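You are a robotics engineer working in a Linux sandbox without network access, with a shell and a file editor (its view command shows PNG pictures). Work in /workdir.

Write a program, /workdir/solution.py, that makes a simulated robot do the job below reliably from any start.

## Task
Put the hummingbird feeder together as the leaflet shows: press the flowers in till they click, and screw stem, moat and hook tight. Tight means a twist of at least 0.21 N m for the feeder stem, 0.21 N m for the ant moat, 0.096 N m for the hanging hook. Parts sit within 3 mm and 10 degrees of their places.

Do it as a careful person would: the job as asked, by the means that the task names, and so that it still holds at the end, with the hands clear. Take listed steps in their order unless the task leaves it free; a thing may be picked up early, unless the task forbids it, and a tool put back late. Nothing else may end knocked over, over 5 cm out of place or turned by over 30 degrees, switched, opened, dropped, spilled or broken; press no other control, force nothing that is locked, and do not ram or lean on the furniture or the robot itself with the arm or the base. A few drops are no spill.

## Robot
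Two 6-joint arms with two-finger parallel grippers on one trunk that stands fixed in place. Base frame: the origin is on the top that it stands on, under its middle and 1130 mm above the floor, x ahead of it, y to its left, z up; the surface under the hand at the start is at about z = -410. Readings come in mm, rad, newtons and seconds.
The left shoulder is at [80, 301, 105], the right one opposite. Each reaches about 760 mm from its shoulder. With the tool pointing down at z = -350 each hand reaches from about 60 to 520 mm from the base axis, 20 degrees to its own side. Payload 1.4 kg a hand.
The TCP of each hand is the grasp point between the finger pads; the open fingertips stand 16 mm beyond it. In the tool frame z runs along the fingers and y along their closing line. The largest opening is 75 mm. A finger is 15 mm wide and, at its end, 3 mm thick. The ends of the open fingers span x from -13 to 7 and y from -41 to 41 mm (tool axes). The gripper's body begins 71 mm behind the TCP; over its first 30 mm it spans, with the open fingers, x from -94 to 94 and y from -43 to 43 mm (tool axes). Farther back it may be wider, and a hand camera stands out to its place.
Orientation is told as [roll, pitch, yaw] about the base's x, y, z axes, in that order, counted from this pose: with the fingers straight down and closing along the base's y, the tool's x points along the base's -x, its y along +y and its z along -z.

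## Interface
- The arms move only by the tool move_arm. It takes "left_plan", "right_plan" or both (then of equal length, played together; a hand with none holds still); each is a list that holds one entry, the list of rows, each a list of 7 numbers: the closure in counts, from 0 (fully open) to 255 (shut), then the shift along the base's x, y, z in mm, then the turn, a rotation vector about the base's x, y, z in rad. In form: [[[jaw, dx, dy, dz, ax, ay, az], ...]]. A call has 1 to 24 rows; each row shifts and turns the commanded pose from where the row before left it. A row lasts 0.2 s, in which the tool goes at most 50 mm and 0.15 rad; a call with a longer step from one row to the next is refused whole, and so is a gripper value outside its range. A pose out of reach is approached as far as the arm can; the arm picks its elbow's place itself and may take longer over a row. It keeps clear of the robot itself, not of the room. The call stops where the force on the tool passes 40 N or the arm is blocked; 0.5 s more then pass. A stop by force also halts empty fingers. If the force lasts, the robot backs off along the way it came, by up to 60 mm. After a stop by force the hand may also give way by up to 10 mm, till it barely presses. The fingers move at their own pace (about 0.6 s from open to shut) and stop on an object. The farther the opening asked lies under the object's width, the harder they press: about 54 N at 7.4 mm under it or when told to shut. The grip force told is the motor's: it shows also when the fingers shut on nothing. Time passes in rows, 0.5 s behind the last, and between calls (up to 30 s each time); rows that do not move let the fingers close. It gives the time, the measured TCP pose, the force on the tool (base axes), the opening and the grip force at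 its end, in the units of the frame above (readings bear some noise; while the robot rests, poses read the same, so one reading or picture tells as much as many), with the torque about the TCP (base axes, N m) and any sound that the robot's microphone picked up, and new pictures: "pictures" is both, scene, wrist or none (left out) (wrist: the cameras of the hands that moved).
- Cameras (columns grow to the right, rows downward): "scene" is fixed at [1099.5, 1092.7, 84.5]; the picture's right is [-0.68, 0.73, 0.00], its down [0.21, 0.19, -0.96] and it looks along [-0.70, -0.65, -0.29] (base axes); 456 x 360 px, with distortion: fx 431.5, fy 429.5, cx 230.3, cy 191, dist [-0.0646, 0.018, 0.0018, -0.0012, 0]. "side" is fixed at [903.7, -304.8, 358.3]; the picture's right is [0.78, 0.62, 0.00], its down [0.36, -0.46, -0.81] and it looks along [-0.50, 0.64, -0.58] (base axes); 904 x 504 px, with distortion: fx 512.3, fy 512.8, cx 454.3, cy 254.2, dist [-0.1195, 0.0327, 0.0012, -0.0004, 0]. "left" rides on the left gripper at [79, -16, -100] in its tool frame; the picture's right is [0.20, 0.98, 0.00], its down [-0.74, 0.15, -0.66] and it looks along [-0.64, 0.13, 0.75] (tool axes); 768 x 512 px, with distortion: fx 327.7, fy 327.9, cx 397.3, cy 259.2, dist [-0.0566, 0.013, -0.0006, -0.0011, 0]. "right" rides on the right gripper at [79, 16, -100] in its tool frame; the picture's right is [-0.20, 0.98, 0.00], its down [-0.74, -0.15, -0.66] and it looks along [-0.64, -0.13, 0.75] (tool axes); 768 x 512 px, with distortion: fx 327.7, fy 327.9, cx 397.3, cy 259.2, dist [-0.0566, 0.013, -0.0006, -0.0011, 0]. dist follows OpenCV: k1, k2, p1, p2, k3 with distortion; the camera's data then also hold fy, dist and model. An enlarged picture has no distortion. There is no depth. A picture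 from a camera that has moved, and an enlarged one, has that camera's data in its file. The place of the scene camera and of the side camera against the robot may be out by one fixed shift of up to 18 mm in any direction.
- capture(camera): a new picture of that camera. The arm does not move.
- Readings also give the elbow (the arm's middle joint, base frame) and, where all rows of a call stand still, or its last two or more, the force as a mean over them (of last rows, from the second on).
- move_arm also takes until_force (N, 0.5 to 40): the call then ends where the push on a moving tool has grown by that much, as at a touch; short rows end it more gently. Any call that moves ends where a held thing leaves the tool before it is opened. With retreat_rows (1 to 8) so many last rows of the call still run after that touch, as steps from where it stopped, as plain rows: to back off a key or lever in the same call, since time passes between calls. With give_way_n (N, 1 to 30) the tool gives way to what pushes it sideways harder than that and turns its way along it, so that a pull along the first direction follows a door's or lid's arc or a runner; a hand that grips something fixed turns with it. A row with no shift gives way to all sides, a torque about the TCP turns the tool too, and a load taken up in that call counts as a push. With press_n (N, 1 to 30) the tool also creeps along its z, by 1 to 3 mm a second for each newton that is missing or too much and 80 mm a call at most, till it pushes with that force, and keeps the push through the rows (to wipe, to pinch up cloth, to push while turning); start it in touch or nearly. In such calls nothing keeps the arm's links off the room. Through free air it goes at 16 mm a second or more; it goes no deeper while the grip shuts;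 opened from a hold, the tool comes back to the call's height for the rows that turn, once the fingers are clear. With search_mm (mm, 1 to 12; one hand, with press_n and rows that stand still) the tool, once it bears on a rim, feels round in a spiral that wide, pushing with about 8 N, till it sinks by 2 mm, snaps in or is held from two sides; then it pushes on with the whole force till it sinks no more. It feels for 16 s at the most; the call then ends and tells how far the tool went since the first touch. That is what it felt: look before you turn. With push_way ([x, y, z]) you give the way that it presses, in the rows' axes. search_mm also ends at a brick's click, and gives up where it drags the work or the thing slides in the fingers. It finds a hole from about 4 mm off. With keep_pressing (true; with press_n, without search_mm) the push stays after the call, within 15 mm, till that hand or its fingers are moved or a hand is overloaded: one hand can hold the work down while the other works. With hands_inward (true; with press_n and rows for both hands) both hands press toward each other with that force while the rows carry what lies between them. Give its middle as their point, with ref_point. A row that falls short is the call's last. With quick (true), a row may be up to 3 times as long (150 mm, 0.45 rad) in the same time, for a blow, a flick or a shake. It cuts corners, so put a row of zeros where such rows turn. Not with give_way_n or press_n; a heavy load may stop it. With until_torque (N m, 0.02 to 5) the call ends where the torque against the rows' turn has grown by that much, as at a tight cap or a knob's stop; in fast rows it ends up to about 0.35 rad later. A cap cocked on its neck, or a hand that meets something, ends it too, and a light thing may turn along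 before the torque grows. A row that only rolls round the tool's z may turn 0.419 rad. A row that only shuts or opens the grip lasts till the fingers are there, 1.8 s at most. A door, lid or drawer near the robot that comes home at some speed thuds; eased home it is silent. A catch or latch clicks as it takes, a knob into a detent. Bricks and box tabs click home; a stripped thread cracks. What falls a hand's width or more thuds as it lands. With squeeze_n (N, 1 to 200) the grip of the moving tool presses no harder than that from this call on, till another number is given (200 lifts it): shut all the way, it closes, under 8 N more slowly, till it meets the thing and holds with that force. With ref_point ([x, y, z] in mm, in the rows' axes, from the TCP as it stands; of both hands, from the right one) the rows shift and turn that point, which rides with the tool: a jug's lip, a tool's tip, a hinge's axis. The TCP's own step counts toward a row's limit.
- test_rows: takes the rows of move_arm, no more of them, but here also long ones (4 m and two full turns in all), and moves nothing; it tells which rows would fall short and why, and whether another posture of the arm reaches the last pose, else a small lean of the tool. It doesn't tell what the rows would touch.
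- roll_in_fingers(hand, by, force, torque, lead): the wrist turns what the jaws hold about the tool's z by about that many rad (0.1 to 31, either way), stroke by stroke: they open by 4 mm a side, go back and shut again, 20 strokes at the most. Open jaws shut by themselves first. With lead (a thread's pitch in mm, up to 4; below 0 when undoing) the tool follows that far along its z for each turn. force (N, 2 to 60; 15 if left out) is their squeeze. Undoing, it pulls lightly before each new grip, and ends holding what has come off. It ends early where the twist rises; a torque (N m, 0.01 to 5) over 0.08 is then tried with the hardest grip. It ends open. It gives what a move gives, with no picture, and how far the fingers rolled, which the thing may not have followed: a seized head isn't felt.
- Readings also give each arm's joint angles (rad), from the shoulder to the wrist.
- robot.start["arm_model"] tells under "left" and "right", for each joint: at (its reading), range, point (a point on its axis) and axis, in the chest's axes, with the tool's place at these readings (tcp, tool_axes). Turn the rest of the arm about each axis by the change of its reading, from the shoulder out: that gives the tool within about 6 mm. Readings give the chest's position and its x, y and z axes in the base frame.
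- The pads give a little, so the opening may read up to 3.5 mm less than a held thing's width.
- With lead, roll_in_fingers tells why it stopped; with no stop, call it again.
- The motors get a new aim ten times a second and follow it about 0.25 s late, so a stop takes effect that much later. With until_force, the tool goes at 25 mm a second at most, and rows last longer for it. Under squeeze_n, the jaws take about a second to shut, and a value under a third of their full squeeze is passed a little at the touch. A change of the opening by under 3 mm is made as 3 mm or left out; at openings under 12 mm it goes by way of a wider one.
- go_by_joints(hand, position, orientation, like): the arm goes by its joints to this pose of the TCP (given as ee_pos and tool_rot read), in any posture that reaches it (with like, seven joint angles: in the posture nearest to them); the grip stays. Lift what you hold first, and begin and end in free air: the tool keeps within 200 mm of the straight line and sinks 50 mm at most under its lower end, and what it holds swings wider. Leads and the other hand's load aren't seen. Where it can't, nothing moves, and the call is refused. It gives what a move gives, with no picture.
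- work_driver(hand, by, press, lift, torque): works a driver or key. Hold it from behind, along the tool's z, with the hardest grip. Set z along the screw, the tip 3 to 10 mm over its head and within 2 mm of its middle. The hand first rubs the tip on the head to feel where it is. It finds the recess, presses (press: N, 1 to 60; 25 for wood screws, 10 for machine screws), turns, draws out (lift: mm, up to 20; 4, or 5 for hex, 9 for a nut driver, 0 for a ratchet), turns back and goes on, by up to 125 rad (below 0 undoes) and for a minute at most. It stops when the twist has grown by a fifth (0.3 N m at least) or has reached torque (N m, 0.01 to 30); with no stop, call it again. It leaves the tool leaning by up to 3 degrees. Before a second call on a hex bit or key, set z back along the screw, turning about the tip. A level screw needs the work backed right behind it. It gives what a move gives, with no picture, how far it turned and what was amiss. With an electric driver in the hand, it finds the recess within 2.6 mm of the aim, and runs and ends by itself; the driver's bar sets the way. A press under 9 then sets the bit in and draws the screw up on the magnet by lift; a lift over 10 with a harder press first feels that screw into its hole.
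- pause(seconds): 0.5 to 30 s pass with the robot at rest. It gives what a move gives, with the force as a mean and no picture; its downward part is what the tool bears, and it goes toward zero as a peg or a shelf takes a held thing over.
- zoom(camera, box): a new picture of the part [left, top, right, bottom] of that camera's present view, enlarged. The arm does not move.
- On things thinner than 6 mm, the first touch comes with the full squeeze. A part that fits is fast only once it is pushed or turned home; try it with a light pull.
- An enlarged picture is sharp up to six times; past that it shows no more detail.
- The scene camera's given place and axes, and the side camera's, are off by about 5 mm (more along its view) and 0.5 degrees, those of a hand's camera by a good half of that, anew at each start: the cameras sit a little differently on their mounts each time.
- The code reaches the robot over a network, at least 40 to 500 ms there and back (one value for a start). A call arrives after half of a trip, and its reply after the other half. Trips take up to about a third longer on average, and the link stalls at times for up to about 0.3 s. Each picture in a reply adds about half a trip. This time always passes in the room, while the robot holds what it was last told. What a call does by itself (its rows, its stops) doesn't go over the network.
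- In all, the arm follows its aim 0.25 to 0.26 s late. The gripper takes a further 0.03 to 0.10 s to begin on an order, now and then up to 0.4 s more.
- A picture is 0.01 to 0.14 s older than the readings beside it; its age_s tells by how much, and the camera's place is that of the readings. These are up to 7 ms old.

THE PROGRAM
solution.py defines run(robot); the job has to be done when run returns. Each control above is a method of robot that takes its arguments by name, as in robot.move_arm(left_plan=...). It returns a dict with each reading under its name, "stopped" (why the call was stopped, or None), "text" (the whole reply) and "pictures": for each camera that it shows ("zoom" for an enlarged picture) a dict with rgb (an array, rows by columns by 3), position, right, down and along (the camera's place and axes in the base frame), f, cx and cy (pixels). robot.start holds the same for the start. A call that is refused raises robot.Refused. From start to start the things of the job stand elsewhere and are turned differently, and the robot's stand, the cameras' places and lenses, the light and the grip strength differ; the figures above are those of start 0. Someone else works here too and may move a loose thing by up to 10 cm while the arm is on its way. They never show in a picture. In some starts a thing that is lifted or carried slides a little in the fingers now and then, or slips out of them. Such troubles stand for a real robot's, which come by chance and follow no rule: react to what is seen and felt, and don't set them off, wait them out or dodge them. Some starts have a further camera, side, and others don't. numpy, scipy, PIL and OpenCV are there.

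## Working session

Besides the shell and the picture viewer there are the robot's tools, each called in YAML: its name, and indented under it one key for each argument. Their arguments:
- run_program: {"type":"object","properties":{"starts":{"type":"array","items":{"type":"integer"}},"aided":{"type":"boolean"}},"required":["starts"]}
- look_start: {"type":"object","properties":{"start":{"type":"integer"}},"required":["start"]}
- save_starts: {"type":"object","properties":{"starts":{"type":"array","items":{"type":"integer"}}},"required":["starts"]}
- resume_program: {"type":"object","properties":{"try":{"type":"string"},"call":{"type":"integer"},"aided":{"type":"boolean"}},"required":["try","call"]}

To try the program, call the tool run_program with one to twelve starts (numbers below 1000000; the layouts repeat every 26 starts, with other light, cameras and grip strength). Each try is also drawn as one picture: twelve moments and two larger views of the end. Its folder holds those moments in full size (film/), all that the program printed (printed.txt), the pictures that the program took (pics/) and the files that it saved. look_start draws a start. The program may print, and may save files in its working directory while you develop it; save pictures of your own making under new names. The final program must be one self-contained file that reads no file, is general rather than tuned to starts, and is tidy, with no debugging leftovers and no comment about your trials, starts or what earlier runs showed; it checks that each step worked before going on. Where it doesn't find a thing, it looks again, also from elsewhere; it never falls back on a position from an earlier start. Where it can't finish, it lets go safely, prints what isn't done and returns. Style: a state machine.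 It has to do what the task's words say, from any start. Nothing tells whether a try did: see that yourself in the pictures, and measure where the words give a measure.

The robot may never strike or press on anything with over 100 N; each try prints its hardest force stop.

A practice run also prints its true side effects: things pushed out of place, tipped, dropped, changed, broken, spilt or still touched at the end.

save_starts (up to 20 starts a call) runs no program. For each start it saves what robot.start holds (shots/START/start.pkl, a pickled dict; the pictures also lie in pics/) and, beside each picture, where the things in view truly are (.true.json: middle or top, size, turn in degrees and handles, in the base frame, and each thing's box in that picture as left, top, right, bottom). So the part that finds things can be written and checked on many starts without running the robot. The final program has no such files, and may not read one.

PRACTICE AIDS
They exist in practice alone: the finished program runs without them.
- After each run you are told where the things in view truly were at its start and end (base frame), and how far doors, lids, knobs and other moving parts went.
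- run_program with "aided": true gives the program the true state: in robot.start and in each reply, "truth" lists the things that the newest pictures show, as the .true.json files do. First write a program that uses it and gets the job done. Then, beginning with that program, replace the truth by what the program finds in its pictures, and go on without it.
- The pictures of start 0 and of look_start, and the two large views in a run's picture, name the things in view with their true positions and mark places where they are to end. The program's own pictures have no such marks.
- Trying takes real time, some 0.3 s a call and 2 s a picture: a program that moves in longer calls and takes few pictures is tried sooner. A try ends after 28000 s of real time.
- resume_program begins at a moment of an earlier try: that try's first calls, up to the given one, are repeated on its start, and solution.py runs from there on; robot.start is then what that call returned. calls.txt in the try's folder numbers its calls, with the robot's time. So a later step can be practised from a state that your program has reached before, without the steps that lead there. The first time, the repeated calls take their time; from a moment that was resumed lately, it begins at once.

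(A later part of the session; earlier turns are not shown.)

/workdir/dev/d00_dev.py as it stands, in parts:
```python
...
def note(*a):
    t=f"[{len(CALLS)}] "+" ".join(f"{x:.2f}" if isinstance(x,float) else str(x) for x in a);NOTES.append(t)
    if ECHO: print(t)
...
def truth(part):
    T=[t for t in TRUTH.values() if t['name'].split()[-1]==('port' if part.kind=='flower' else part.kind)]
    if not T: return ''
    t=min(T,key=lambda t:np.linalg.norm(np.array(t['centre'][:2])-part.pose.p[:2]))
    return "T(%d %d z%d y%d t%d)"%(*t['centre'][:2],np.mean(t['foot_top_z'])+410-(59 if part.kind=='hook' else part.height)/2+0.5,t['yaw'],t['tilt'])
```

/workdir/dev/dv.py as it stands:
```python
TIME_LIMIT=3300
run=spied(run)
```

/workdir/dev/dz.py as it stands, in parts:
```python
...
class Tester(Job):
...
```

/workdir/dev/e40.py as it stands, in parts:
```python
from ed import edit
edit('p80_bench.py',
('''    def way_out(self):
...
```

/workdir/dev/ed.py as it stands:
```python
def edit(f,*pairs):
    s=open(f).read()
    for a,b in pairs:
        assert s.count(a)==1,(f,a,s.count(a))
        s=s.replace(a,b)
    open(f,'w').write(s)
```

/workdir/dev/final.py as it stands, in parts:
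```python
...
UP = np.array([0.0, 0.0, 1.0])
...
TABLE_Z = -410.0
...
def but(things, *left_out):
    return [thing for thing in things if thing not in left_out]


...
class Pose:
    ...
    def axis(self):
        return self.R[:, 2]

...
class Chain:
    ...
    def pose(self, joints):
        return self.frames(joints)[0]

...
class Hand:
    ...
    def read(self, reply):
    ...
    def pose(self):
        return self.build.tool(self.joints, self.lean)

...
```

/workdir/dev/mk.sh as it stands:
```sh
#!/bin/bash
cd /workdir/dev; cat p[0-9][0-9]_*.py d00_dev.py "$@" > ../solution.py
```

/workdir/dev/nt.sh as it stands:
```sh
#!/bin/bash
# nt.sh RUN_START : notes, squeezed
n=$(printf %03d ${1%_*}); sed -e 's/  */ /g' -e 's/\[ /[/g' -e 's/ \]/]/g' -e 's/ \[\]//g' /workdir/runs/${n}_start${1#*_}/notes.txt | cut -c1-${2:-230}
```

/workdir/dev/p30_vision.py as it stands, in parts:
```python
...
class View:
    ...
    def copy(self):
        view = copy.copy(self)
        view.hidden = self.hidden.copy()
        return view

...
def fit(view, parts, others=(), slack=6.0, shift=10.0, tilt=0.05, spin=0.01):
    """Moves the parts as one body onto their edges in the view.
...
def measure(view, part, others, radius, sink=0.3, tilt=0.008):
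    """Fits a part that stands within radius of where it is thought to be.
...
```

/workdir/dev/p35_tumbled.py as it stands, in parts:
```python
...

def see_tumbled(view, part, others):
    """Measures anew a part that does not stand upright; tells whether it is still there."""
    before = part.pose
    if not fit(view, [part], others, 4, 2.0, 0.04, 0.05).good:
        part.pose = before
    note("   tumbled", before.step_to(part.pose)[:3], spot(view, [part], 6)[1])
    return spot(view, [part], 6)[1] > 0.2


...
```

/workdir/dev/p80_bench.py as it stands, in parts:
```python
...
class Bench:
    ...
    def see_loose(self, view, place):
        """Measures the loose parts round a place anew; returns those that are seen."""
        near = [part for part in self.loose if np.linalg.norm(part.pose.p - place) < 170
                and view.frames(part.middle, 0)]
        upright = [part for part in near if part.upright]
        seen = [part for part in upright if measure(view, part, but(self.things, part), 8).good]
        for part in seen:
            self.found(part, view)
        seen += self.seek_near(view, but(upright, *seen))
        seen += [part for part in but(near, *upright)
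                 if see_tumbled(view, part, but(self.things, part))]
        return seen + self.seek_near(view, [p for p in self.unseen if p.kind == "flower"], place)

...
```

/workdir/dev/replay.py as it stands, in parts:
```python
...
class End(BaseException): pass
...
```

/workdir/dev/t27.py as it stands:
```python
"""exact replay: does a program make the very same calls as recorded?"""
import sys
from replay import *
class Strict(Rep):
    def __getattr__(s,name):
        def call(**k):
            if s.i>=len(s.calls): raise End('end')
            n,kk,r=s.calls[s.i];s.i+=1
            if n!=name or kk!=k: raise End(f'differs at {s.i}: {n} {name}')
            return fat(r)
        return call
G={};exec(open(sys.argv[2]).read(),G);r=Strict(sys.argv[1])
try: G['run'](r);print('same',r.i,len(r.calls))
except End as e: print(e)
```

```bash
cd /workdir/dev; python3 - <<'EOF'
from ed import edit
edit('p35_tumbled.py',('''def see_tumbled(view, part, others):''','''def see_leaning(view, part, others):
    """Tries whether a wide part that was thought to lie flat leans on something instead."""
    trial = copy.copy(part)
    if part.small or fit(view, [trial], others, 18, 10, 0.15).share < 0.8 or trial.upright:
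        return False
    note("   leaning", part.kind, trial.pose.p - UP * TABLE_Z, np.degrees(trial.pose.axis[:2]), truth(part))
    part.pose = trial.pose
    return True


def see_tumbled(view, part, others):'''))
edit('p80_bench.py',('''        seen = [part for part in upright if measure(view, part, but(self.things, part), 8).good]
''','''        seen = [part for part in upright if measure(view, part, but(self.things, part), 8).good
                or see_leaning(view, part, but(self.things, part))]
'''))
EOF
diff <(cat old/v35/p[0-9][0-9]_*.py) <(cat p[0-9][0-9]_*.py); sed -i "s/^RESUME=.*/RESUME=('035_start359',68)/" d00_dev.py; cat > dl.py <<'EOF'
_choose=Tester.choose
def choose(s):
    if len(s.steps)<=12: s.steps=[]
    return _choose(s)
Tester.choose=choose
EOF
./mk.sh dz.py dl.py; sed -n 66,70p ../runs/035_start359/calls.txt | cut -c1-120
```

```text
223c223
<         return angle_between(self.pose.axis, UP) < 0.17
---
>         return angle_between(self.pose.axis, UP) < min(0.17, 4.5 / self.radius)
704a705,714
> def see_leaning(view, part, others):
>     """Tries whether a wide part that was thought to lie flat leans on something instead."""
>     trial = copy.copy(part)
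>     if part.small or fit(view, [trial], others, 18, 10, 0.15).share < 0.8 or trial.upright:
>         return False
>     note("   leaning", part.kind, trial.pose.p - UP * TABLE_Z, np.degrees(trial.pose.axis[:2]), truth(part))
>     part.pose = trial.pose
>     return True
> 
> 
1483,1484d1492
<             if part.kind in MARKS:
<                 find_spin(view, part)
1487a1496,1497
>         if part.kind in MARKS and (part.upright or not part.small):
>             find_spin(view, part)
1535c1545,1546
<         seen = [part for part in upright if measure(view, part, but(self.things, part), 8).good]
---
>         seen = [part for part in upright if measure(view, part, but(self.things, part), 8).good
>                 or see_leaning(view, part, but(self.things, part))]
1655c1666
<             and (kind == "flower" or self.grip is GRIPS[kind])
---
>             and (self.grip is GRIPS[kind] or not self.step.twist)
66 140.3 s move_arm
67 141.5 s move_arm
68 142.5 s move_arm
69 143.6 s move_arm
70 144.6 s move_arm
```

resume_program:
  try: "035_start359"
  call: 68
  aided: true

```text
start 359: the program ran to its end; ended at 275 s after 54 calls; force stops 0; side effects: none; picture: runs/037_start359/film.png
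truly, at the start (base frame, mm): nectar dish middle [345.0, 356.0, -379.0], turned 64.0 degrees; perch ring middle [315.0, 130.0, -404.0], turned 93.0 degrees; insect guard middle [506.0, 145.0, -402.0], turned 100.0 degrees; feeder cover middle [260.0, 551.0, -398.0], turned 88.0 degrees; sun shade middle [393.0, 725.0, -393.0], turned 69.0 degrees; flower port middle [490.0, 490.0, -394.0], turned 73.0 degrees; flower port middle [500.0, 525.0, -394.0], turned 73.0 degrees; flower port middle [511.0, 559.0, -394.0], turned 73.0 degrees; flower port middle [452.0, 502.0, -394.0], turned 73.0 degrees; flower port middle [462.0, 536.0, -394.0], turned 73.0 degrees; flower port middle [473.0, 571.0, -394.0], turned 73.0 degrees; feeder stem middle [545.0, 272.0, -361.0], turned 92.0 degrees; ant moat middle [356.0, -25.0, -390.0], turned 52.0 degrees; hanging hook middle [547.0, 320.0, -381.0], turned 107.0 degrees
truly, at the end (base frame, mm): nectar dish middle [347.0, 351.0, -379.0], turned 64.0 degrees; perch ring middle [346.0, 351.0, -386.0], turned 71.0 degrees; insect guard middle [506.0, 145.0, -402.0], turned 100.0 degrees; feeder cover middle [260.0, 551.0, -398.0], turned 88.0 degrees; sun shade middle [393.0, 725.0, -393.0], turned 69.0 degrees; flower port middle [490.0, 490.0, -394.0], turned 73.0 degrees; flower port middle [500.0, 525.0, -394.0], turned 73.0 degrees; flower port middle [511.0, 559.0, -394.0], turned 73.0 degrees; flower port middle [452.0, 502.0, -394.0], turned 73.0 degrees; flower port middle [462.0, 536.0, -394.0], turned 73.0 degrees; flower port middle [473.0, 571.0, -394.0], turned 73.0 degrees; feeder stem middle [545.0, 272.0, -361.0], turned 92.0 degrees; ant moat middle [356.0, -25.0, -390.0], turned 52.0 degrees; hanging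 hook middle [547.0, 320.0, -381.0], turned 107.0 degrees
The feeder is put together.
```

```bash
cd /workdir/dev; ./nt.sh 37_359 200 | awk -F'[][]' '$2>=66'
```

```text
[67] SETBACK the ring has slipped out of the fingers
[67] == RECOVER ring
[68] LOST T(278 222 z10 y121 t6) [352.09 292.03 140.38]
[70] == CHOOSE ring
[70] == SEEK ring
[81] == CHOOSE ring
[81] == APPROACH ring
[85] down [1.03 1.93 -0.12] [0. -1. -0. 4. 2. -0.] [-0.9 1. -1. -1. -1. -0.9]
[86] resized ring 0.76 [-0.3 -4.06 9.65]
[86] look 80 [3.69 1.24 0.] 0.78 yaw 38.84 tilt -0.00 T(278 222 z10 y121 t6)
[87] down [-0.08 -0.38 -0.69] [-1. -1. 2. 2. 2. -0.] [-0.9 1. -1. -1. -1. -0.9]
[88] tumbled [-2.66 -4.34 5.] 0.63
[88] look 25 [-2.66 -4.34 5.] 0.57 yaw 37.96 tilt -0.00 T(278 222 z10 y121 t6)
[90] down [1.45 -0.31 -0.29] [-0. -0. 2. 0. 3. 1.] [-1. 1. -1. -1. -1. -1.]
[91] tumbled [-2.03 0.67 2.7] 0.76
[91] look 80 [-2.03 0.67 2.7] 0.73 yaw 84.11 tilt 5.00 T(278 222 z10 y121 t6)
[92] down [0.1 -0.83 -0.31] [-2. 1. -1. 2. 0. 1.] [-1. 1. -1. -1. -1. -1.]
[93] tumbled [-0.37 -0.41 0.11] 0.71
[93] look 25 [-0.37 -0.41 0.11] 0.71 yaw 84.20 tilt 5.00 T(278 222 z10 y121 t6)
[93] == GRASP ring
[94] down [-1.9 -0.13 0.8] [-1. 1. -2. 2. -0. 1.] [-1. 1. -1. -1. -1. -1.]
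[95] down [1.15 -0.52 -0.17] [0. -0. 1. 3. 0. 1.] [-1. 1. -1. -1. -1. -1.]
[96] down [0.78 -0.8 -0.01] [1. 0. -1. 5. 0. 1.] [-1. 1. -1. -1. -1. -1.]
[97] at grasp [-1.71 0.27 -0.19] T(278 222 z10 y121 t6)
[99] closed 3.70 T(279 220 z9 y122 t6)
[101] held 3 0.93 [-0.64 -1.95 -0.] [0.26 -0.15] T(280 219 z53 y122 t6) [274.16 214.23 52.81]
[101] == CARRY ring
[103] down [0.57 0.89 -0.42] [1. 1. -5. 9. -0. 1.] [-1. 1. -1. -1. -1. -1.]
[104] held 3 0.85 [0.24 -0.13 -0.01] [-0.24 0.11] T(345 354 z86 y71 t0) [340.77 348.49 84.45]
[104] feeder 0 False 1 0.95 311 [-0.2 -0.72 -0.] -0.00 T(345 356 z0 y64 t0)
[104] == INSERT ring
[105] down [-0.09 0.66 0.58] [-0. 1. -4. 7. 0. 2.] [-1. 1. -1. -1. -1. -1.]
[106] held 3 0.83 [-0.06 -0.03 -0.01] [-0.11 0.05] T(345 354 z43 y71 t0) [340.62 347.95 41.95]
[106] feeder 0 False 1 0.87 335 [0.12 0.16 -0.01] -0.00 T(345 356 z0 y64 t0)
[107] down [0.93 -0.11 -0.08] [-0. 0. -4. 9. 2. 2.] [-1. 1. -1. -1. -1. -1.]
[108] down [-0.61 0.02 1.] [1. 1. -6. 11. 3. 2.] [-1. 1. -1. -1. -1. -1.]
[109] down [-0.69 0.07 0.22] [1. -1. -2. 9. 5. 3.] [-1. 1. -1. -1. -1. -1.]
[110] down [0.37 -0.6 0.47] [2. -2. -2. 11. 5. 3.] [-1. 1. -1. -1. -1. -1.]
[111] lower (0, 0) 31.50 [0.24 0.2 32.08] T(345 355 z33 y71 t0) 
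[112] lower (0, 0) 28.00 [0.05 0.41 29.57] T(345 355 z31 y71 t0) 
[113] lower (0, 0) 24.50 [-0.62 0.25 25.99] T(344 355 z27 y71 t0) 
[114] lower (0, 0) 21.00 [0.06 0.22 21.61] T(345 355 z23 y71 t0) 
[115] lower (0, 0) 17.50 [0.15 0.01 17.99] T(345 355 z19 y71 t0) 
[116] lower (0, 0) 14.00 [0.04 0.25 17.06] T(345 355 z19 y71 t1) 
[116] == RELEASE ring
[119] == CHECK ring
[120] feeder 0 False 1 0.69 343 [1.82 -5.82 -0.01] -0.00 T(347 351 z0 y64 t0)
[120] check 0.87 [0.31 1.02 -0.02] [-0. 0.67] 0.55 T(346 351 z18 y71 t0) T(347 351 z0 y64 t0)
[120] == CHOOSE None
[120] == FINISH None
[122] down [2.43 -0.77 -2.66] [2. -3. -1. 10. 5. 2.] [-0.9 1. 1. -1. -1. -0.9]
[122] cpu 49.41 MB 324
```

```bash
cd /workdir/dev; sed -i "s/^RESUME=.*/RESUME=None/" d00_dev.py; mkdir -p old/v37; cp p[0-9][0-9]_*.py old/v37/; python3 fin.py; sed -n 1,62p final.py; (for r in 34_313 34_317; do echo $r $(python3 t27.py $r final.py | tail -2); done > /tmp/a.txt & for r in 34_318 33_305; do echo $r $(python3 t27.py $r final.py | tail -2); done > /tmp/b.txt; wait); cat /tmp/a.txt /tmp/b.txt
```

```text
2167 lines
"""Puts the hummingbird feeder together, with the left arm and the camera on its hand.

The hand first looks over the table; those pictures also tell the errors of the arm's readings.
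Then a state machine (Job, at the end) takes the leaflet's steps in their order. Each part is found,
grasped, measured in the fingers, lowered onto the feeder and, if need be, pressed till it clicks or
screwed till it is tight. Lengths are in mm, angles in rad, places in the base frame.
"""

import contextlib
import copy
import enum
import functools
import itertools
from collections import namedtuple

import cv2
import numpy as np
from scipy.optimize import least_squares
from scipy.spatial import ConvexHull
from scipy.spatial.transform import Rotation

UP = np.array([0.0, 0.0, 1.0])
DOWNWARD = np.diag([-1.0, 1.0, -1.0])      # tool axes with the fingers straight down
TABLE_Z = -410.0
TABLE = np.array([(215, -200), (605, 950)])    # corners of the area in which parts may be


# ---------------------------------------------------------------- geometry

def unit(v):
    v = np.asarray(v, float)
    return v / np.maximum(np.linalg.norm(v, axis=-1, keepdims=True), 1e-12)


def turn(rotvec):
    return cv2.Rodrigues(np.asarray(rotvec, float))[0]


def rotvec(matrix):
    return Rotation.from_matrix(matrix).as_rotvec()


def turn_onto(a, b):
    """The shortest turn that takes direction a to direction b."""
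    axis = np.cross(a, b)
    return turn(unit(axis) * np.arctan2(np.linalg.norm(axis), np.dot(a, b)))


def angle_between(a, b):
    return np.arccos(np.clip(np.dot(a, b), -1, 1))


def wrap(angle, period=2 * np.pi):
    return (angle + period / 2) % period - period / 2


def squared_up(columns):
    """The turn nearest to three roughly orthogonal axes."""
    u, _, v = np.linalg.svd(np.transpose(columns))
    return u @ v


34_313 differs at 48: move_arm move_arm
34_317 differs at 48: move_arm move_arm
34_318 differs at 48: move_arm move_arm
33_305 differs at 48: move_arm move_arm
```

```bash
cd /workdir/dev; cat p[0-9][0-9]_*.py d00_dev.py dz.py > /tmp/new.py; cat old/v35/p[0-9][0-9]_*.py d00_dev.py dz.py > /tmp/old.py; cat replay.py | head -30; (echo old $(timeout 500 python3 t27.py 35_352 /tmp/old.py | tail -1) > /tmp/a.txt & echo new $(timeout 500 python3 t27.py 35_352 /tmp/new.py | tail -1) > /tmp/b.txt; wait); cat /tmp/a.txt /tmp/b.txt
```

```text
"""python replay.py RUN : runs ../solution.py against the recorded replies"""
from tl import *
import sys
_G={};exec('import cv2,numpy as np\n'+open('/workdir/dev/d00_dev.py').read(),_G);fat=_G['fatten'];load_calls=_G['load_calls']
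class End(BaseException): pass
class Rep:
    replay=1
    class Refused(Exception): pass
    def __init__(s,n,stop=None):
        st,s.calls=load_calls(rundir(n));s.start=fat(st);s.i=0;s.stop=stop
    def __getattr__(s,name):
        def call(**k):
            if s.i>=len(s.calls) or s.i==s.stop: raise End('end')
            n,kk,r=s.calls[s.i];s.i+=1
            if n!=name or kk.get('pictures')!=k.get('pictures'): raise End(f'diverged at {s.i}: {n} vs {name}')
            return fat(r)
        return call
if __name__=='__main__':
    G={};exec(open(sys.argv[2] if len(sys.argv)>2 else '/workdir/solution.py').read(),G);G['ECHO']=True
    try: G['run'](Rep(sys.argv[1]))
    except End as e: print(e)
old same 1119 1119
new same 1119 1119
```

```bash
cd /workdir/dev; ls old; diff ../runs/034_start313/solution.py <(cat p[0-9][0-9]_*.py d00_dev.py dv.py) | head -70; grep -n DROP ../runs/035_start352/notes.txt; (echo final $(timeout 500 python3 t27.py 35_352 final.py | tail -1) > /tmp/a.txt & python3 - > /tmp/b.txt <<'EOF'
from replay import *
class Strict(Rep):
    def __getattr__(s,name):
        def call(**k):
            n,kk,r=s.calls[s.i];s.i+=1
            if n!=name or kk!=k: print(s.i,np.array(kk['left_plan'][0])[:3],np.array(k['left_plan'][0])[:3],len(kk['left_plan'][0]),len(k['left_plan'][0]));raise End('x')
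            return fat(r)
        return call
G={};exec(open('final.py').read(),G)
try: G['run'](Strict('34_313'))
except End: pass
EOF
wait); cat /tmp/a.txt /tmp/b.txt
```

```text
an10.py
an11.py
an12.py
an13.py
an14.py
an15.py
an16.py
an17.py
an18.py
an19.py
an20.py
an21.py
an22.py
an23.py
an24.py
an25.py
an26.py
an27.py
an28.py
an29.py
an3.py
an30.py
an31.py
an32.py
an4.py
an5.py
an7.py
an7b.py
an7c.py
an7d.py
an7e.py
an8.py
an9.py
b7.pkl
cal7.pkl
ex1.py
ex10.py
ex11.py
ex12.py
ex2.py
ex3.py
ex4.py
ex5.py
ex6.py
ex7.py
ex8.py
ex9.py
exh.py
exlib.py
kin0.py
p10_geom.py
p20_old.txt
p20_parts.py
p30_v2.py
p30_vision.py
p40_arm.py
p50_hand.py
p50_hand_v2.py
p60_survey.py
p60_v2.py
p70_plan.py
p70_v2.py
unroll.py
v20
v22
v24
v25
v26
v27
v28
v31
v32
v33
v35
v37
183d182
<     "flower": (np.vstack([circle(r, 21, 5) for r in (10.5, 11.5)]), "yellow", 1, 5),
224c223
<         return angle_between(self.pose.axis, UP) < 0.17
---
>         return angle_between(self.pose.axis, UP) < min(0.17, 4.5 / self.radius)
568c567
<     petalled = part.kind == "flower"
---
>     turns, spin = (np.radians([0, 24, 48]), 0.2) if part.kind == "flower" else ([0], 0.01)
571c570
<         part.pose, clear = before.shifted(start), view.copy()
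---
>         clear, leeway, results = view.copy(), (np.array([8, 8, depth]), tilt, spin), []
573,578c572,577
<             clear.hide(part.pose(WIRE_BALL))
<         for slack in (5.0, 1.5):
<             if petalled:
<                 find_spin(clear, part)
<             result = fit(clear, [part], others, slack, np.array([8, 8, depth]), tilt,
<                          spin=0.2 if petalled else 0.01)
---
>             clear.hide(before.shifted(start)(WIRE_BALL))
>         for angle in turns:
>             part.pose = before.shifted(start) @ Pose(R=turn(UP * angle))
>             results.append(fit(clear, [part], others, 5.0, *leeway))
>         part.pose = max(results, key=lambda result: result.share).pose
>         result = fit(clear, [part], others, 1.5, *leeway)
705a705,714
> def see_leaning(view, part, others):
>     """Tries whether a wide part that was thought to lie flat leans on something instead."""
>     trial = copy.copy(part)
>     if part.small or fit(view, [trial], others, 18, 10, 0.15).share < 0.8 or trial.upright:
>         return False
>     note("   leaning", part.kind, trial.pose.p - UP * TABLE_Z, np.degrees(trial.pose.axis[:2]), truth(part))
>     part.pose = trial.pose
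>     return True
> 
> 
1484,1485d1492
<             if part.kind in MARKS:
<                 find_spin(view, part)
1488a1496,1497
>         if part.kind in MARKS and (part.upright or not part.small):
>             find_spin(view, part)
1536c1545,1546
<         seen = [part for part in upright if measure(view, part, but(self.things, part), 8).good]
---
>         seen = [part for part in upright if measure(view, part, but(self.things, part), 8).good
>                 or see_leaning(view, part, but(self.things, part))]
1656c1666
<             and (kind == "flower" or self.grip is GRIPS[kind])
---
>             and (self.grip is GRIPS[kind] or not self.step.twist)
351:[373] DROP flower 6 18
440:[499] DROP stem 0 10
final differs at 374: move_arm move_arm
48 [[201.    -3.4    1.     0.4    0.     0.01  -0.  ]
 [201.    -0.    -0.     0.    -0.     0.    -0.  ]
 [201.    19.3  -22.6   -0.2    0.01   0.    -0.12]] [[201.    -3.4    1.     0.4    0.     0.01  -0.  ]
 [201.    -0.    -0.     0.    -0.     0.    -0.  ]
 [201.    19.3  -22.6   -0.2    0.01   0.    -0.12]] 24 24
```

```bash
cd /workdir; cp dev/final.py solution.py; python3 -m py_compile solution.py && grep -n -E "note\(|truth|open\(|pickle" solution.py | head; awk 'length>100' solution.py | wc -l; md5sum solution.py
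```

```text
0
b4b38840df3019bdebc04752196e41e3  solution.py
```

run_program:
  starts: [324,325,326,327,328,329,330,331,332,333,334,335]

```text
start 324: the program ran to its end; ended at 1909 s after 1004 calls; force stops 0; side effects: none; picture: runs/038_start324/film.png
truly, at the start (base frame, mm): nectar dish middle [315.0, 332.0, -379.0], turned 92.0 degrees; perch ring middle [289.0, 139.0, -404.0], turned 95.0 degrees; insect guard middle [479.0, 132.0, -402.0], turned 74.0 degrees; feeder cover middle [305.0, 503.0, -398.0], turned 83.0 degrees; sun shade middle [372.0, 689.0, -393.0], turned 107.0 degrees; flower port middle [456.0, 454.0, -394.0], turned 59.0 degrees; flower port middle [474.0, 485.0, -394.0], turned 59.0 degrees; flower port middle [493.0, 516.0, -394.0], turned 59.0 degrees; flower port middle [422.0, 475.0, -394.0], turned 59.0 degrees; flower port middle [440.0, 506.0, -394.0], turned 59.0 degrees; flower port middle [459.0, 537.0, -394.0], turned 59.0 degrees; feeder stem middle [535.0, 285.0, -361.0], turned 91.0 degrees; ant moat middle [499.0, -13.0, -390.0], turned 59.0 degrees; hanging hook middle [424.0, 309.0, -381.0], turned 70.0 degrees
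truly, at the end (base frame, mm): nectar dish middle [332.0, 335.0, -379.0], turned 81.0 degrees; perch ring middle [332.0, 336.0, -386.0], turned 134.0 degrees; insect guard middle [332.0, 335.0, -392.0], turned 89.0 degrees; feeder cover middle [332.0, 336.0, -370.0], turned 38.0 degrees; sun shade middle [332.0, 335.0, -288.0], turned 51.0 degrees; flower port middle [326.0, 375.0, -370.0], turned 23.0 degrees; flower port middle [301.0, 311.0, -370.0], turned 20.0 degrees; flower port middle [338.0, 296.0, -370.0], turned 16.0 degrees; flower port middle [369.0, 321.0, -370.0], turned 8.0 degrees; flower port middle [363.0, 361.0, -370.0], turned 13.0 degrees; flower port middle [295.0, 350.0, -370.0], turned 52.0 degrees; feeder stem middle [332.0, 335.0, -310.0], turned -34.0 degrees; ant moat middle [332.0, 335.0, -252.0], turned 57.0 degrees; hanging hook middle [332.0, 335.0, -213.0], turned -6.0 degrees
The feeder is put together.

start 325: the program ran to its end; ended at 1835 s after 992 calls; force stops 0; side effects: none; picture: runs/038_start325/film.png
truly, at the start (base frame, mm): nectar dish middle [338.0, 323.0, -379.0], turned 122.0 degrees; perch ring middle [324.0, 46.0, -404.0], turned 92.0 degrees; insect guard middle [485.0, 131.0, -402.0], turned 89.0 degrees; feeder cover middle [315.0, 511.0, -398.0], turned 99.0 degrees; sun shade middle [344.0, 746.0, -393.0], turned 77.0 degrees; flower port middle [470.0, 458.0, -394.0], turned 83.0 degrees; flower port middle [474.0, 494.0, -394.0], turned 83.0 degrees; flower port middle [479.0, 530.0, -394.0], turned 83.0 degrees; flower port middle [430.0, 463.0, -394.0], turned 83.0 degrees; flower port middle [435.0, 499.0, -394.0], turned 83.0 degrees; flower port middle [439.0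, 535.0, -394.0], turned 83.0 degrees; feeder stem middle [494.0, 278.0, -361.0], turned 99.0 degrees; ant moat middle [507.0, 11.0, -390.0], turned 99.0 degrees; hanging hook middle [525.0, 366.0, -381.0], turned 108.0 degrees
truly, at the end (base frame, mm): nectar dish middle [337.0, 327.0, -379.0], turned 108.0 degrees; perch ring middle [337.0, 327.0, -386.0], turned 108.0 degrees; insect guard middle [336.0, 327.0, -392.0], turned 12.0 degrees; feeder cover middle [337.0, 327.0, -370.0], turned 52.0 degrees; sun shade middle [336.0, 327.0, -288.0], turned 10.0 degrees; flower port middle [322.0, 364.0, -370.0], turned 53.0 degrees; flower port middle [297.0, 333.0, -370.0], turned 46.0 degrees; flower port middle [312.0, 296.0, -370.0], turned 36.0 degrees; flower port middle [352.0, 290.0, -370.0], turned 8.0 degrees; flower port middle [376.0, 321.0, -370.0], turned 46.0 degrees; flower port middle [362.0, 358.0, -370.0], turned 67.0 degrees; feeder stem middle [337.0, 327.0, -310.0], turned 79.0 degrees; ant moat middle [337.0, 327.0, -252.0], turned 34.0 degrees; hanging hook middle [336.0, 327.0, -213.0], turned 174.0 degrees; leaflet middle [51.0, 406.0, -277.0], turned 99.0 degrees
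The feeder is put together.

start 326: the program ran to its end; ended at 1211 s after 692 calls; force stops 0; side effects: none; picture: runs/038_start326/film.png
truly, at the start (base frame, mm): nectar dish middle [343.0, 363.0, -379.0], turned 76.0 degrees; perch ring middle [275.0, 43.0, -404.0], turned 83.0 degrees; insect guard middle [474.0, 121.0, -402.0], turned 91.0 degrees; feeder cover middle [293.0, 535.0, -398.0], turned 94.0 degrees; sun shade middle [365.0, 710.0, -393.0], turned 80.0 degrees; flower port middle [483.0, 501.0, -394.0], turned 103.0 degrees; flower port middle [475.0, 536.0, -394.0], turned 103.0 degrees; flower port middle [467.0, 571.0, -394.0], turned 103.0 degrees; flower port middle [444.0, 492.0, -394.0], turned 103.0 degrees; flower port middle [436.0, 527.0, -394.0], turned 103.0 degrees; flower port middle [428.0, 562.0, -394.0], turned 103.0 degrees; feeder stem middle [365.0, 246.0, -361.0], turned 122.0 degrees; ant moat middle [439.0, -29.0, -390.0], turned 86.0 degrees; hanging hook middle [533.0, 392.0, -381.0], turned 124.0 degrees
truly, at the end (base frame, mm): nectar dish middle [343.0, 363.0, -379.0], turned 76.0 degrees; perch ring middle [275.0, 43.0, -404.0], turned 83.0 degrees; insect guard middle [474.0, 121.0, -402.0], turned 91.0 degrees; feeder cover middle [293.0, 535.0, -398.0], turned 94.0 degrees; sun shade middle [365.0, 710.0, -393.0], turned 80.0 degrees; flower port middle [483.0, 501.0, -394.0], turned 103.0 degrees; flower port middle [475.0, 536.0, -394.0], turned 103.0 degrees; flower port middle [467.0, 571.0, -394.0], turned 103.0 degrees; flower port middle [444.0, 492.0, -394.0], turned 103.0 degrees; flower port middle [436.0, 527.0, -394.0], turned 103.0 degrees; flower port middle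 [428.0, 562.0, -394.0], turned 103.0 degrees; feeder stem middle [365.0, 246.0, -361.0], turned 122.0 degrees; ant moat middle [439.0, -29.0, -390.0], turned 86.0 degrees; hanging hook middle [533.0, 392.0, -381.0], turned 124.0 degrees; flower holder middle [456.0, 532.0, -403.0], turned 103.0 degrees; leaflet middle [66.0, 414.0, -277.0], turned 91.0 degrees
Not done: ring, guard, cover, flower, flower, flower, flower, flower, flower, stem, shade, moat, hook (the dish is not in sight).

start 327: the program ran to its end; ended at 1914 s after 1015 calls; force stops 0; side effects: none; picture: runs/038_start327/film.png
truly, at the start (base frame, mm): nectar dish middle [341.0, 325.0, -379.0], turned 108.0 degrees; perch ring middle [306.0, 98.0, -404.0], turned 78.0 degrees; insect guard middle [495.0, 154.0, -402.0], turned 91.0 degrees; feeder cover middle [314.0, 493.0, -398.0], turned 85.0 degrees; sun shade middle [320.0, 730.0, -393.0], turned 99.0 degrees; flower port middle [467.0, 462.0, -394.0], turned 84.0 degrees; flower port middle [471.0, 497.0, -394.0], turned 84.0 degrees; flower port middle [475.0, 533.0, -394.0], turned 84.0 degrees; flower port middle [427.0, 466.0, -394.0], turned 84.0 degrees; flower port middle [431.0, 502.0, -394.0], turned 84.0 degrees; flower port middle [435.0, 538.0, -394.0], turned 84.0 degrees; feeder stem middle [550.0, 372.0, -361.0], turned 73.0 degrees; ant moat middle [469.0, 28.0, -390.0], turned 94.0 degrees; hanging hook middle [473.0, 372.0, -381.0], turned 85.0 degrees
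truly, at the end (base frame, mm): nectar dish middle [338.0, 327.0, -379.0], turned 96.0 degrees; perch ring middle [338.0, 327.0, -386.0], turned 141.0 degrees; insect guard middle [338.0, 328.0, -392.0], turned 101.0 degrees; feeder cover middle [338.0, 327.0, -370.0], turned 41.0 degrees; sun shade middle [338.0, 327.0, -288.0], turned 29.0 degrees; flower port middle [300.0, 341.0, -370.0], turned 49.0 degrees; flower port middle [308.0, 301.0, -370.0], turned 71.0 degrees; flower port middle [345.0, 288.0, -370.0], turned 56.0 degrees; flower port middle [376.0, 314.0, -370.0], turned 46.0 degrees; flower port middle [368.0, 353.0, -370.0], turned 70.0 degrees; flower port middle [331.0, 367.0, -370.0], turned 56.0 degrees; feeder stem middle [338.0, 327.0, -310.0], turned -63.0 degrees; ant moat middle [338.0, 327.0, -252.0], turned 100.0 degrees; hanging hook middle [339.0, 327.0, -213.0], turned -7.0 degrees; leaflet middle [60.0, 355.0, -277.0], turned 95.0 degrees
The feeder is put together.

start 328: the program ran to its end; ended at 1748 s after 973 calls; force stops 0; side effects: none; picture: runs/038_start328/film.png
truly, at the start (base frame, mm): nectar dish middle [320.0, 356.0, -379.0], turned 55.0 degrees; perch ring middle [252.0, 56.0, -404.0], turned 102.0 degrees; insect guard middle [486.0, 143.0, -402.0], turned 82.0 degrees; feeder cover middle [312.0, 540.0, -398.0], turned 90.0 degrees; sun shade middle [451.0, 706.0, -393.0], turned 104.0 degrees; flower port middle [454.0, 509.0, -394.0], turned 88.0 degrees; flower port middle [455.0, 545.0, -394.0], turned 88.0 degrees; flower port middle [456.0, 581.0, -394.0], turned 88.0 degrees; flower port middle [414.0, 510.0, -394.0], turned 88.0 degrees; flower port middle [415.0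, 546.0, -394.0], turned 88.0 degrees; flower port middle [416.0, 582.0, -394.0], turned 88.0 degrees; feeder stem middle [474.0, 279.0, -361.0], turned 94.0 degrees; ant moat middle [435.0, 18.0, -390.0], turned 80.0 degrees; hanging hook middle [526.0, 370.0, -381.0], turned 124.0 degrees
truly, at the end (base frame, mm): nectar dish middle [320.0, 356.0, -379.0], turned 41.0 degrees; perch ring middle [319.0, 356.0, -386.0], turned -151.0 degrees; insect guard middle [319.0, 356.0, -392.0], turned 103.0 degrees; feeder cover middle [319.0, 356.0, -370.0], turned 47.0 degrees; sun shade middle [319.0, 356.0, -288.0], turned 84.0 degrees; flower port middle [308.0, 395.0, -370.0], turned 63.0 degrees; flower port middle [280.0, 366.0, -370.0], turned 86.0 degrees; flower port middle [292.0, 327.0, -370.0], turned 63.0 degrees; flower port middle [331.0, 318.0, -370.0], turned 62.0 degrees; flower port middle [358.0, 347.0, -370.0], turned 56.0 degrees; flower port middle [347.0, 385.0, -370.0], turned 60.0 degrees; feeder stem middle [320.0, 356.0, -310.0], turned 83.0 degrees; ant moat middle [320.0, 356.0, -252.0], turned -153.0 degrees; hanging hook middle [319.0, 356.0, -213.0], turned -177.0 degrees; leaflet middle [76.0, 407.0, -277.0], turned 88.0 degrees
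The feeder is put together.

start 329: the program ran to its end; ended at 1863 s after 996 calls; force stops 1, the hardest at 40 N; side effects: none; picture: runs/038_start329/film.png
truly, at the start (base frame, mm): nectar dish middle [314.0, 346.0, -379.0], turned 71.0 degrees; perch ring middle [289.0, 121.0, -404.0], turned 65.0 degrees; insect guard middle [514.0, 146.0, -402.0], turned 96.0 degrees; feeder cover middle [311.0, 517.0, -398.0], turned 91.0 degrees; sun shade middle [312.0, 734.0, -393.0], turned 68.0 degrees; flower port middle [456.0, 505.0, -394.0], turned 77.0 degrees; flower port middle [464.0, 540.0, -394.0], turned 77.0 degrees; flower port middle [472.0, 575.0, -394.0], turned 77.0 degrees; flower port middle [417.0, 514.0, -394.0], turned 77.0 degrees; flower port middle [425.0, 549.0, -394.0], turned 77.0 degrees; flower port middle [433.0, 584.0, -394.0], turned 77.0 degrees; feeder stem middle [472.0, 257.0, -361.0], turned 92.0 degrees; ant moat middle [455.0, 13.0, -390.0], turned 77.0 degrees; hanging hook middle [442.0, 360.0, -381.0], turned 109.0 degrees
truly, at the end (base frame, mm): nectar dish middle [307.0, 349.0, -379.0], turned 61.0 degrees; perch ring middle [306.0, 349.0, -386.0], turned 66.0 degrees; insect guard middle [306.0, 349.0, -392.0], turned -144.0 degrees; feeder cover middle [306.0, 349.0, -370.0], turned 44.0 degrees; sun shade middle [306.0, 349.0, -288.0], turned 2.0 degrees; flower port middle [296.0, 388.0, -370.0], turned 57.0 degrees; flower port middle [268.0, 360.0, -370.0], turned 44.0 degrees; flower port middle [278.0, 321.0, -370.0], turned 40.0 degrees; flower port middle [316.0, 310.0, -370.0], turned -30.0 degrees; flower port middle [345.0, 338.0, -370.0], turned 47.0 degrees; flower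 port middle [335.0, 377.0, -370.0], turned 69.0 degrees; feeder stem middle [307.0, 349.0, -310.0], turned 79.0 degrees; ant moat middle [307.0, 349.0, -252.0], turned 97.0 degrees; hanging hook middle [307.0, 349.0, -213.0], turned 32.0 degrees
The feeder is put together.

start 330: the program ran to its end; ended at 1890 s after 1045 calls; force stops 0; side effects: none; picture: runs/038_start330/film.png
truly, at the start (base frame, mm): nectar dish middle [337.0, 355.0, -379.0], turned 93.0 degrees; perch ring middle [313.0, 164.0, -404.0], turned 90.0 degrees; insect guard middle [492.0, 217.0, -402.0], turned 85.0 degrees; feeder cover middle [346.0, 527.0, -398.0], turned 75.0 degrees; sun shade middle [344.0, 746.0, -393.0], turned 126.0 degrees; flower port middle [502.0, 449.0, -394.0], turned 65.0 degrees; flower port middle [517.0, 481.0, -394.0], turned 65.0 degrees; flower port middle [532.0, 514.0, -394.0], turned 65.0 degrees; flower port middle [466.0, 466.0, -394.0], turned 65.0 degrees; flower port middle [481.0, 498.0, -394.0], turned 65.0 degrees; flower port middle [496.0, 531.0, -394.0], turned 65.0 degrees; feeder stem middle [471.0, 317.0, -361.0], turned 66.0 degrees; ant moat middle [472.0, -13.0, -390.0], turned 88.0 degrees; hanging hook middle [520.0, 319.0, -381.0], turned 94.0 degrees
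truly, at the end (base frame, mm): nectar dish middle [339.0, 356.0, -379.0], turned 84.0 degrees; perch ring middle [339.0, 355.0, -386.0], turned 78.0 degrees; insect guard middle [339.0, 356.0, -392.0], turned 97.0 degrees; feeder cover middle [338.0, 356.0, -370.0], turned 39.0 degrees; sun shade middle [339.0, 355.0, -288.0], turned 69.0 degrees; flower port middle [301.0, 370.0, -370.0], turned 56.0 degrees; flower port middle [307.0, 331.0, -370.0], turned 26.0 degrees; flower port middle [344.0, 317.0, -370.0], turned 46.0 degrees; flower port middle [376.0, 342.0, -370.0], turned 53.0 degrees; flower port middle [369.0, 381.0, -370.0], turned 56.0 degrees; flower port middle [332.0, 396.0, -370.0], turned 63.0 degrees; feeder stem middle [339.0, 356.0, -310.0], turned 47.0 degrees; ant moat middle [339.0, 356.0, -252.0], turned -177.0 degrees; hanging hook middle [338.0, 356.0, -213.0], turned -179.0 degrees; leaflet middle [59.0, 371.0, -277.0], turned 101.0 degrees
The feeder is put together.

start 331: the program ran to its end; ended at 2079 s after 1095 calls; force stops 0; side effects: none; picture: runs/038_start331/film.png
truly, at the start (base frame, mm): nectar dish middle [369.0, 334.0, -379.0], turned 68.0 degrees; perch ring middle [263.0, 118.0, -404.0], turned 94.0 degrees; insect guard middle [496.0, 149.0, -402.0], turned 86.0 degrees; feeder cover middle [303.0, 512.0, -398.0], turned 85.0 degrees; sun shade middle [325.0, 729.0, -393.0], turned 80.0 degrees; flower port middle [466.0, 471.0, -394.0], turned 93.0 degrees; flower port middle [464.0, 507.0, -394.0], turned 93.0 degrees; flower port middle [463.0, 543.0, -394.0], turned 93.0 degrees; flower port middle [426.0, 469.0, -394.0], turned 93.0 degrees; flower port middle [424.0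, 505.0, -394.0], turned 93.0 degrees; flower port middle [423.0, 541.0, -394.0], turned 93.0 degrees; feeder stem middle [510.0, 308.0, -361.0], turned 112.0 degrees; ant moat middle [520.0, 31.0, -390.0], turned 121.0 degrees; hanging hook middle [492.0, 405.0, -381.0], turned 99.0 degrees
truly, at the end (base frame, mm): nectar dish middle [388.0, 337.0, -379.0], turned 58.0 degrees; perch ring middle [388.0, 337.0, -386.0], turned 98.0 degrees; insect guard middle [387.0, 337.0, -392.0], turned 103.0 degrees; feeder cover middle [388.0, 337.0, -370.0], turned 42.0 degrees; sun shade middle [387.0, 337.0, -288.0], turned 19.0 degrees; flower port middle [396.0, 298.0, -370.0], turned 59.0 degrees; flower port middle [358.0, 311.0, -370.0], turned 47.0 degrees; flower port middle [350.0, 350.0, -370.0], turned 54.0 degrees; flower port middle [380.0, 376.0, -370.0], turned 59.0 degrees; flower port middle [418.0, 364.0, -370.0], turned 55.0 degrees; flower port middle [426.0, 325.0, -370.0], turned 49.0 degrees; feeder stem middle [388.0, 337.0, -310.0], turned 94.0 degrees; ant moat middle [388.0, 337.0, -252.0], turned -151.0 degrees; hanging hook middle [387.0, 337.0, -213.0], turned 176.0 degrees; leaflet middle [39.0, 369.0, -277.0], turned 89.0 degrees
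The feeder is put together.

start 332: the program ran to its end; ended at 2482 s after 1098 calls; force stops 0; side effects: none; picture: runs/038_start332/film.png
truly, at the start (base frame, mm): nectar dish middle [341.0, 322.0, -379.0], turned 109.0 degrees; perch ring middle [300.0, 115.0, -404.0], turned 99.0 degrees; insect guard middle [497.0, 116.0, -402.0], turned 63.0 degrees; feeder cover middle [272.0, 513.0, -398.0], turned 99.0 degrees; sun shade middle [331.0, 739.0, -393.0], turned 85.0 degrees; flower port middle [461.0, 473.0, -394.0], turned 116.0 degrees; flower port middle [446.0, 506.0, -394.0], turned 116.0 degrees; flower port middle [430.0, 538.0, -394.0], turned 116.0 degrees; flower port middle [425.0, 456.0, -394.0], turned 116.0 degrees; flower port middle [410.0, 489.0, -394.0], turned 116.0 degrees; flower port middle [394.0, 521.0, -394.0], turned 116.0 degrees; feeder stem middle [518.0, 322.0, -361.0], turned 90.0 degrees; ant moat middle [462.0, -16.0, -390.0], turned 114.0 degrees; hanging hook middle [467.0, 371.0, -381.0], turned 66.0 degrees
truly, at the end (base frame, mm): nectar dish middle [423.0, 279.0, -379.0], turned 99.0 degrees; perch ring middle [424.0, 279.0, -386.0], turned 74.0 degrees; insect guard middle [424.0, 279.0, -392.0], turned 71.0 degrees; feeder cover middle [424.0, 279.0, -370.0], turned 40.0 degrees; sun shade middle [423.0, 279.0, -288.0], turned 11.0 degrees; flower port middle [393.0, 253.0, -370.0], turned 68.0 degrees; flower port middle [386.0, 293.0, -370.0], turned 110.0 degrees; flower port middle [417.0, 319.0, -370.0], turned 118.0 degrees; flower port middle [454.0, 305.0, -370.0], turned 95.0 degrees; flower port middle [461.0, 265.0, -370.0], turned 109.0 degrees; flower port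 middle [430.0, 240.0, -370.0], turned 76.0 degrees; feeder stem middle [423.0, 279.0, -310.0], turned 56.0 degrees; ant moat middle [423.0, 279.0, -252.0], turned -169.0 degrees; hanging hook middle [424.0, 279.0, -213.0], turned -16.0 degrees; leaflet middle [64.0, 328.0, -277.0], turned 93.0 degrees
The feeder is put together.

start 333: the program ran to its end; ended at 2083 s after 985 calls; force stops 0; side effects: none; picture: runs/038_start333/film.png
truly, at the start (base frame, mm): nectar dish middle [345.0, 356.0, -379.0], turned 64.0 degrees; perch ring middle [315.0, 130.0, -404.0], turned 93.0 degrees; insect guard middle [506.0, 145.0, -402.0], turned 100.0 degrees; feeder cover middle [260.0, 551.0, -398.0], turned 88.0 degrees; sun shade middle [393.0, 725.0, -393.0], turned 69.0 degrees; flower port middle [490.0, 490.0, -394.0], turned 73.0 degrees; flower port middle [500.0, 525.0, -394.0], turned 73.0 degrees; flower port middle [511.0, 559.0, -394.0], turned 73.0 degrees; flower port middle [452.0, 502.0, -394.0], turned 73.0 degrees; flower port middle [462.0, 536.0, -394.0], turned 73.0 degrees; flower port middle [473.0, 571.0, -394.0], turned 73.0 degrees; feeder stem middle [545.0, 272.0, -361.0], turned 92.0 degrees; ant moat middle [356.0, -25.0, -390.0], turned 52.0 degrees; hanging hook middle [547.0, 320.0, -381.0], turned 107.0 degrees
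truly, at the end (base frame, mm): nectar dish middle [345.0, 356.0, -379.0], turned 52.0 degrees; perch ring middle [345.0, 357.0, -386.0], turned 116.0 degrees; insect guard middle [344.0, 356.0, -392.0], turned -137.0 degrees; feeder cover middle [345.0, 356.0, -370.0], turned 37.0 degrees; sun shade middle [345.0, 356.0, -288.0], turned 11.0 degrees; flower port middle [308.0, 372.0, -370.0], turned 58.0 degrees; flower port middle [313.0, 332.0, -370.0], turned 64.0 degrees; flower port middle [349.0, 316.0, -370.0], turned 45.0 degrees; flower port middle [381.0, 340.0, -370.0], turned 52.0 degrees; flower port middle [377.0, 380.0, -370.0], turned 74.0 degrees; flower port middle [340.0, 396.0, -370.0], turned 62.0 degrees; feeder stem middle [345.0, 356.0, -310.0], turned 169.0 degrees; ant moat middle [345.0, 356.0, -252.0], turned 82.0 degrees; hanging hook middle [345.0, 356.0, -213.0], turned -177.0 degrees
The feeder is put together.

start 334: the program ran to its end; ended at 1855 s after 991 calls; force stops 0; side effects: none; picture: runs/038_start334/film.png
truly, at the start (base frame, mm): nectar dish middle [382.0, 335.0, -379.0], turned 107.0 degrees; perch ring middle [311.0, 39.0, -404.0], turned 89.0 degrees; insect guard middle [483.0, 153.0, -402.0], turned 98.0 degrees; feeder cover middle [288.0, 533.0, -398.0], turned 84.0 degrees; sun shade middle [310.0, 727.0, -393.0], turned 126.0 degrees; flower port middle [517.0, 469.0, -394.0], turned 102.0 degrees; flower port middle [510.0, 505.0, -394.0], turned 102.0 degrees; flower port middle [502.0, 540.0, -394.0], turned 102.0 degrees; flower port middle [478.0, 461.0, -394.0], turned 102.0 degrees; flower port middle [470.0, 496.0, -394.0], turned 102.0 degrees; flower port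 middle [463.0, 532.0, -394.0], turned 102.0 degrees; feeder stem middle [549.0, 366.0, -361.0], turned 60.0 degrees; ant moat middle [459.0, 16.0, -390.0], turned 112.0 degrees; hanging hook middle [498.0, 306.0, -381.0], turned 120.0 degrees
truly, at the end (base frame, mm): nectar dish middle [382.0, 340.0, -379.0], turned 95.0 degrees; perch ring middle [382.0, 340.0, -386.0], turned 102.0 degrees; insect guard middle [382.0, 340.0, -392.0], turned 37.0 degrees; feeder cover middle [383.0, 340.0, -370.0], turned 32.0 degrees; sun shade middle [383.0, 340.0, -288.0], turned 57.0 degrees; flower port middle [385.0, 300.0, -370.0], turned 77.0 degrees; flower port middle [349.0, 319.0, -370.0], turned 115.0 degrees; flower port middle [348.0, 359.0, -370.0], turned 123.0 degrees; flower port middle [381.0, 380.0, -370.0], turned 92.0 degrees; flower port middle [417.0, 362.0, -370.0], turned 123.0 degrees; flower port middle [419.0, 322.0, -370.0], turned 118.0 degrees; feeder stem middle [382.0, 340.0, -310.0], turned 31.0 degrees; ant moat middle [382.0, 340.0, -252.0], turned 124.0 degrees; hanging hook middle [382.0, 340.0, -213.0], turned 175.0 degrees; leaflet middle [70.0, 367.0, -277.0], turned 88.0 degrees
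The feeder is put together.

start 335: the program ran to its end; ended at 1981 s after 1057 calls; force stops 0; side effects: none; picture: runs/038_start335/film.png
truly, at the start (base frame, mm): nectar dish middle [361.0, 351.0, -379.0], turned 108.0 degrees; perch ring middle [302.0, 133.0, -404.0], turned 94.0 degrees; insect guard middle [487.0, 140.0, -402.0], turned 80.0 degrees; feeder cover middle [336.0, 518.0, -398.0], turned 88.0 degrees; sun shade middle [345.0, 738.0, -393.0], turned 78.0 degrees; flower port middle [504.0, 492.0, -394.0], turned 65.0 degrees; flower port middle [519.0, 525.0, -394.0], turned 65.0 degrees; flower port middle [534.0, 557.0, -394.0], turned 65.0 degrees; flower port middle [468.0, 509.0, -394.0], turned 65.0 degrees; flower port middle [483.0, 542.0, -394.0], turned 65.0 degrees; flower port middle [498.0, 575.0, -394.0], turned 65.0 degrees; feeder stem middle [504.0, 357.0, -361.0], turned 107.0 degrees; ant moat middle [406.0, -31.0, -390.0], turned 69.0 degrees; hanging hook middle [527.0, 434.0, -381.0], turned 79.0 degrees
truly, at the end (base frame, mm): nectar dish middle [380.0, 350.0, -379.0], turned 100.0 degrees; perch ring middle [379.0, 350.0, -386.0], turned 111.0 degrees; insect guard middle [379.0, 350.0, -392.0], turned 101.0 degrees; feeder cover middle [380.0, 350.0, -370.0], turned 51.0 degrees; sun shade middle [380.0, 350.0, -288.0], turned 5.0 degrees; flower port middle [340.0, 356.0, -370.0], turned 55.0 degrees; flower port middle [355.0, 319.0, -370.0], turned 78.0 degrees; flower port middle [394.0, 312.0, -370.0], turned 62.0 degrees; flower port middle [419.0, 343.0, -370.0], turned 15.0 degrees; flower port middle [405.0, 381.0, -370.0], turned 37.0 degrees; flower port middle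 [366.0, 387.0, -370.0], turned 62.0 degrees; feeder stem middle [380.0, 350.0, -310.0], turned 10.0 degrees; ant moat middle [380.0, 350.0, -252.0], turned 93.0 degrees; hanging hook middle [380.0, 350.0, -213.0], turned 0.0 degrees; leaflet middle [64.0, 293.0, -277.0], turned 98.0 degrees
The feeder is put together.
```

```bash
cd /workdir/runs/038_start326; ls; ls pics | head -50 | tr '\n' ' '; head -50 calls.txt | tr '\n' ';'; cat pics/$(ls pics | grep json | sed -n 8p)
```

```text
calls.txt
film
film.png
pics
printed.txt
solution.py
000_left.json 000_left.png 000_right.json 000_right.png 000_scene.json 000_scene.png 000_side.json 000_side.png 004_left.json 004_left.png 006_zoom.json 006_zoom.png 008_zoom.json 008_zoom.png 010_zoom.json 010_zoom.png 013_left.json 013_left.png 015_left.json 015_left.png 019_left.json 019_left.png 022_left.json 022_left.png 024_left.json 024_left.png 027_left.json 027_left.png 030_left.json 030_left.png 032_left.json 032_left.png 035_left.json 035_left.png 037_left.json 037_left.png 039_zoom.json 039_zoom.png 042_zoom.json 042_zoom.png 044_zoom.json 044_zoom.png 046_left.json 046_left.png 049_left.json 049_left.png 051_left.json 051_left.png 054_left.json 054_left.png 1 2.4 s move_arm;2 5.6 s move_arm;3 5.7 s capture;4 7.2 s move_arm;5 7.3 s zoom;6 8.4 s move_arm;7 8.6 s zoom;8 9.7 s move_arm;9 9.7 s zoom;10 13.9 s move_arm;11 13.9 s capture;12 17.8 s move_arm;13 17.9 s capture;14 23.4 s move_arm;15 25.8 s move_arm;16 25.9 s capture;17 29.6 s move_arm;18 29.7 s capture;19 33.4 s move_arm;20 33.5 s capture;21 35.9 s move_arm;22 36.0 s capture;23 41.5 s move_arm;24 41.6 s capture;25 44.7 s move_arm;26 44.8 s capture;27 49.0 s move_arm;28 49.1 s capture;29 51.6 s move_arm;30 51.7 s capture;31 53.0 s move_arm;32 53.1 s zoom;33 54.2 s move_arm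;34 54.3 s zoom;35 55.4 s move_arm;36 55.5 s zoom;37 58.8 s move_arm;38 58.9 s capture;39 61.2 s move_arm;40 61.3 s capture;41 64.0 s move_arm;42 64.1 s capture;43 67.0 s move_arm;44 67.1 s capture;45 69.3 s move_arm;46 69.5 s capture;47 95.3 s move_arm;48 98.6 s move_arm;49 98.7 s capture;50 100.0 s move_arm;{"position": [310.9, 285.0, 16.1], "right": [-0.2028, 0.9791, 0.0142], "down": [0.7898, 0.1549, 0.5935], "along": [0.579, 0.1315, -0.8047], "f": 821.8, "cx": 376.1, "cy": 356.6, "age_s": 0.035}
```

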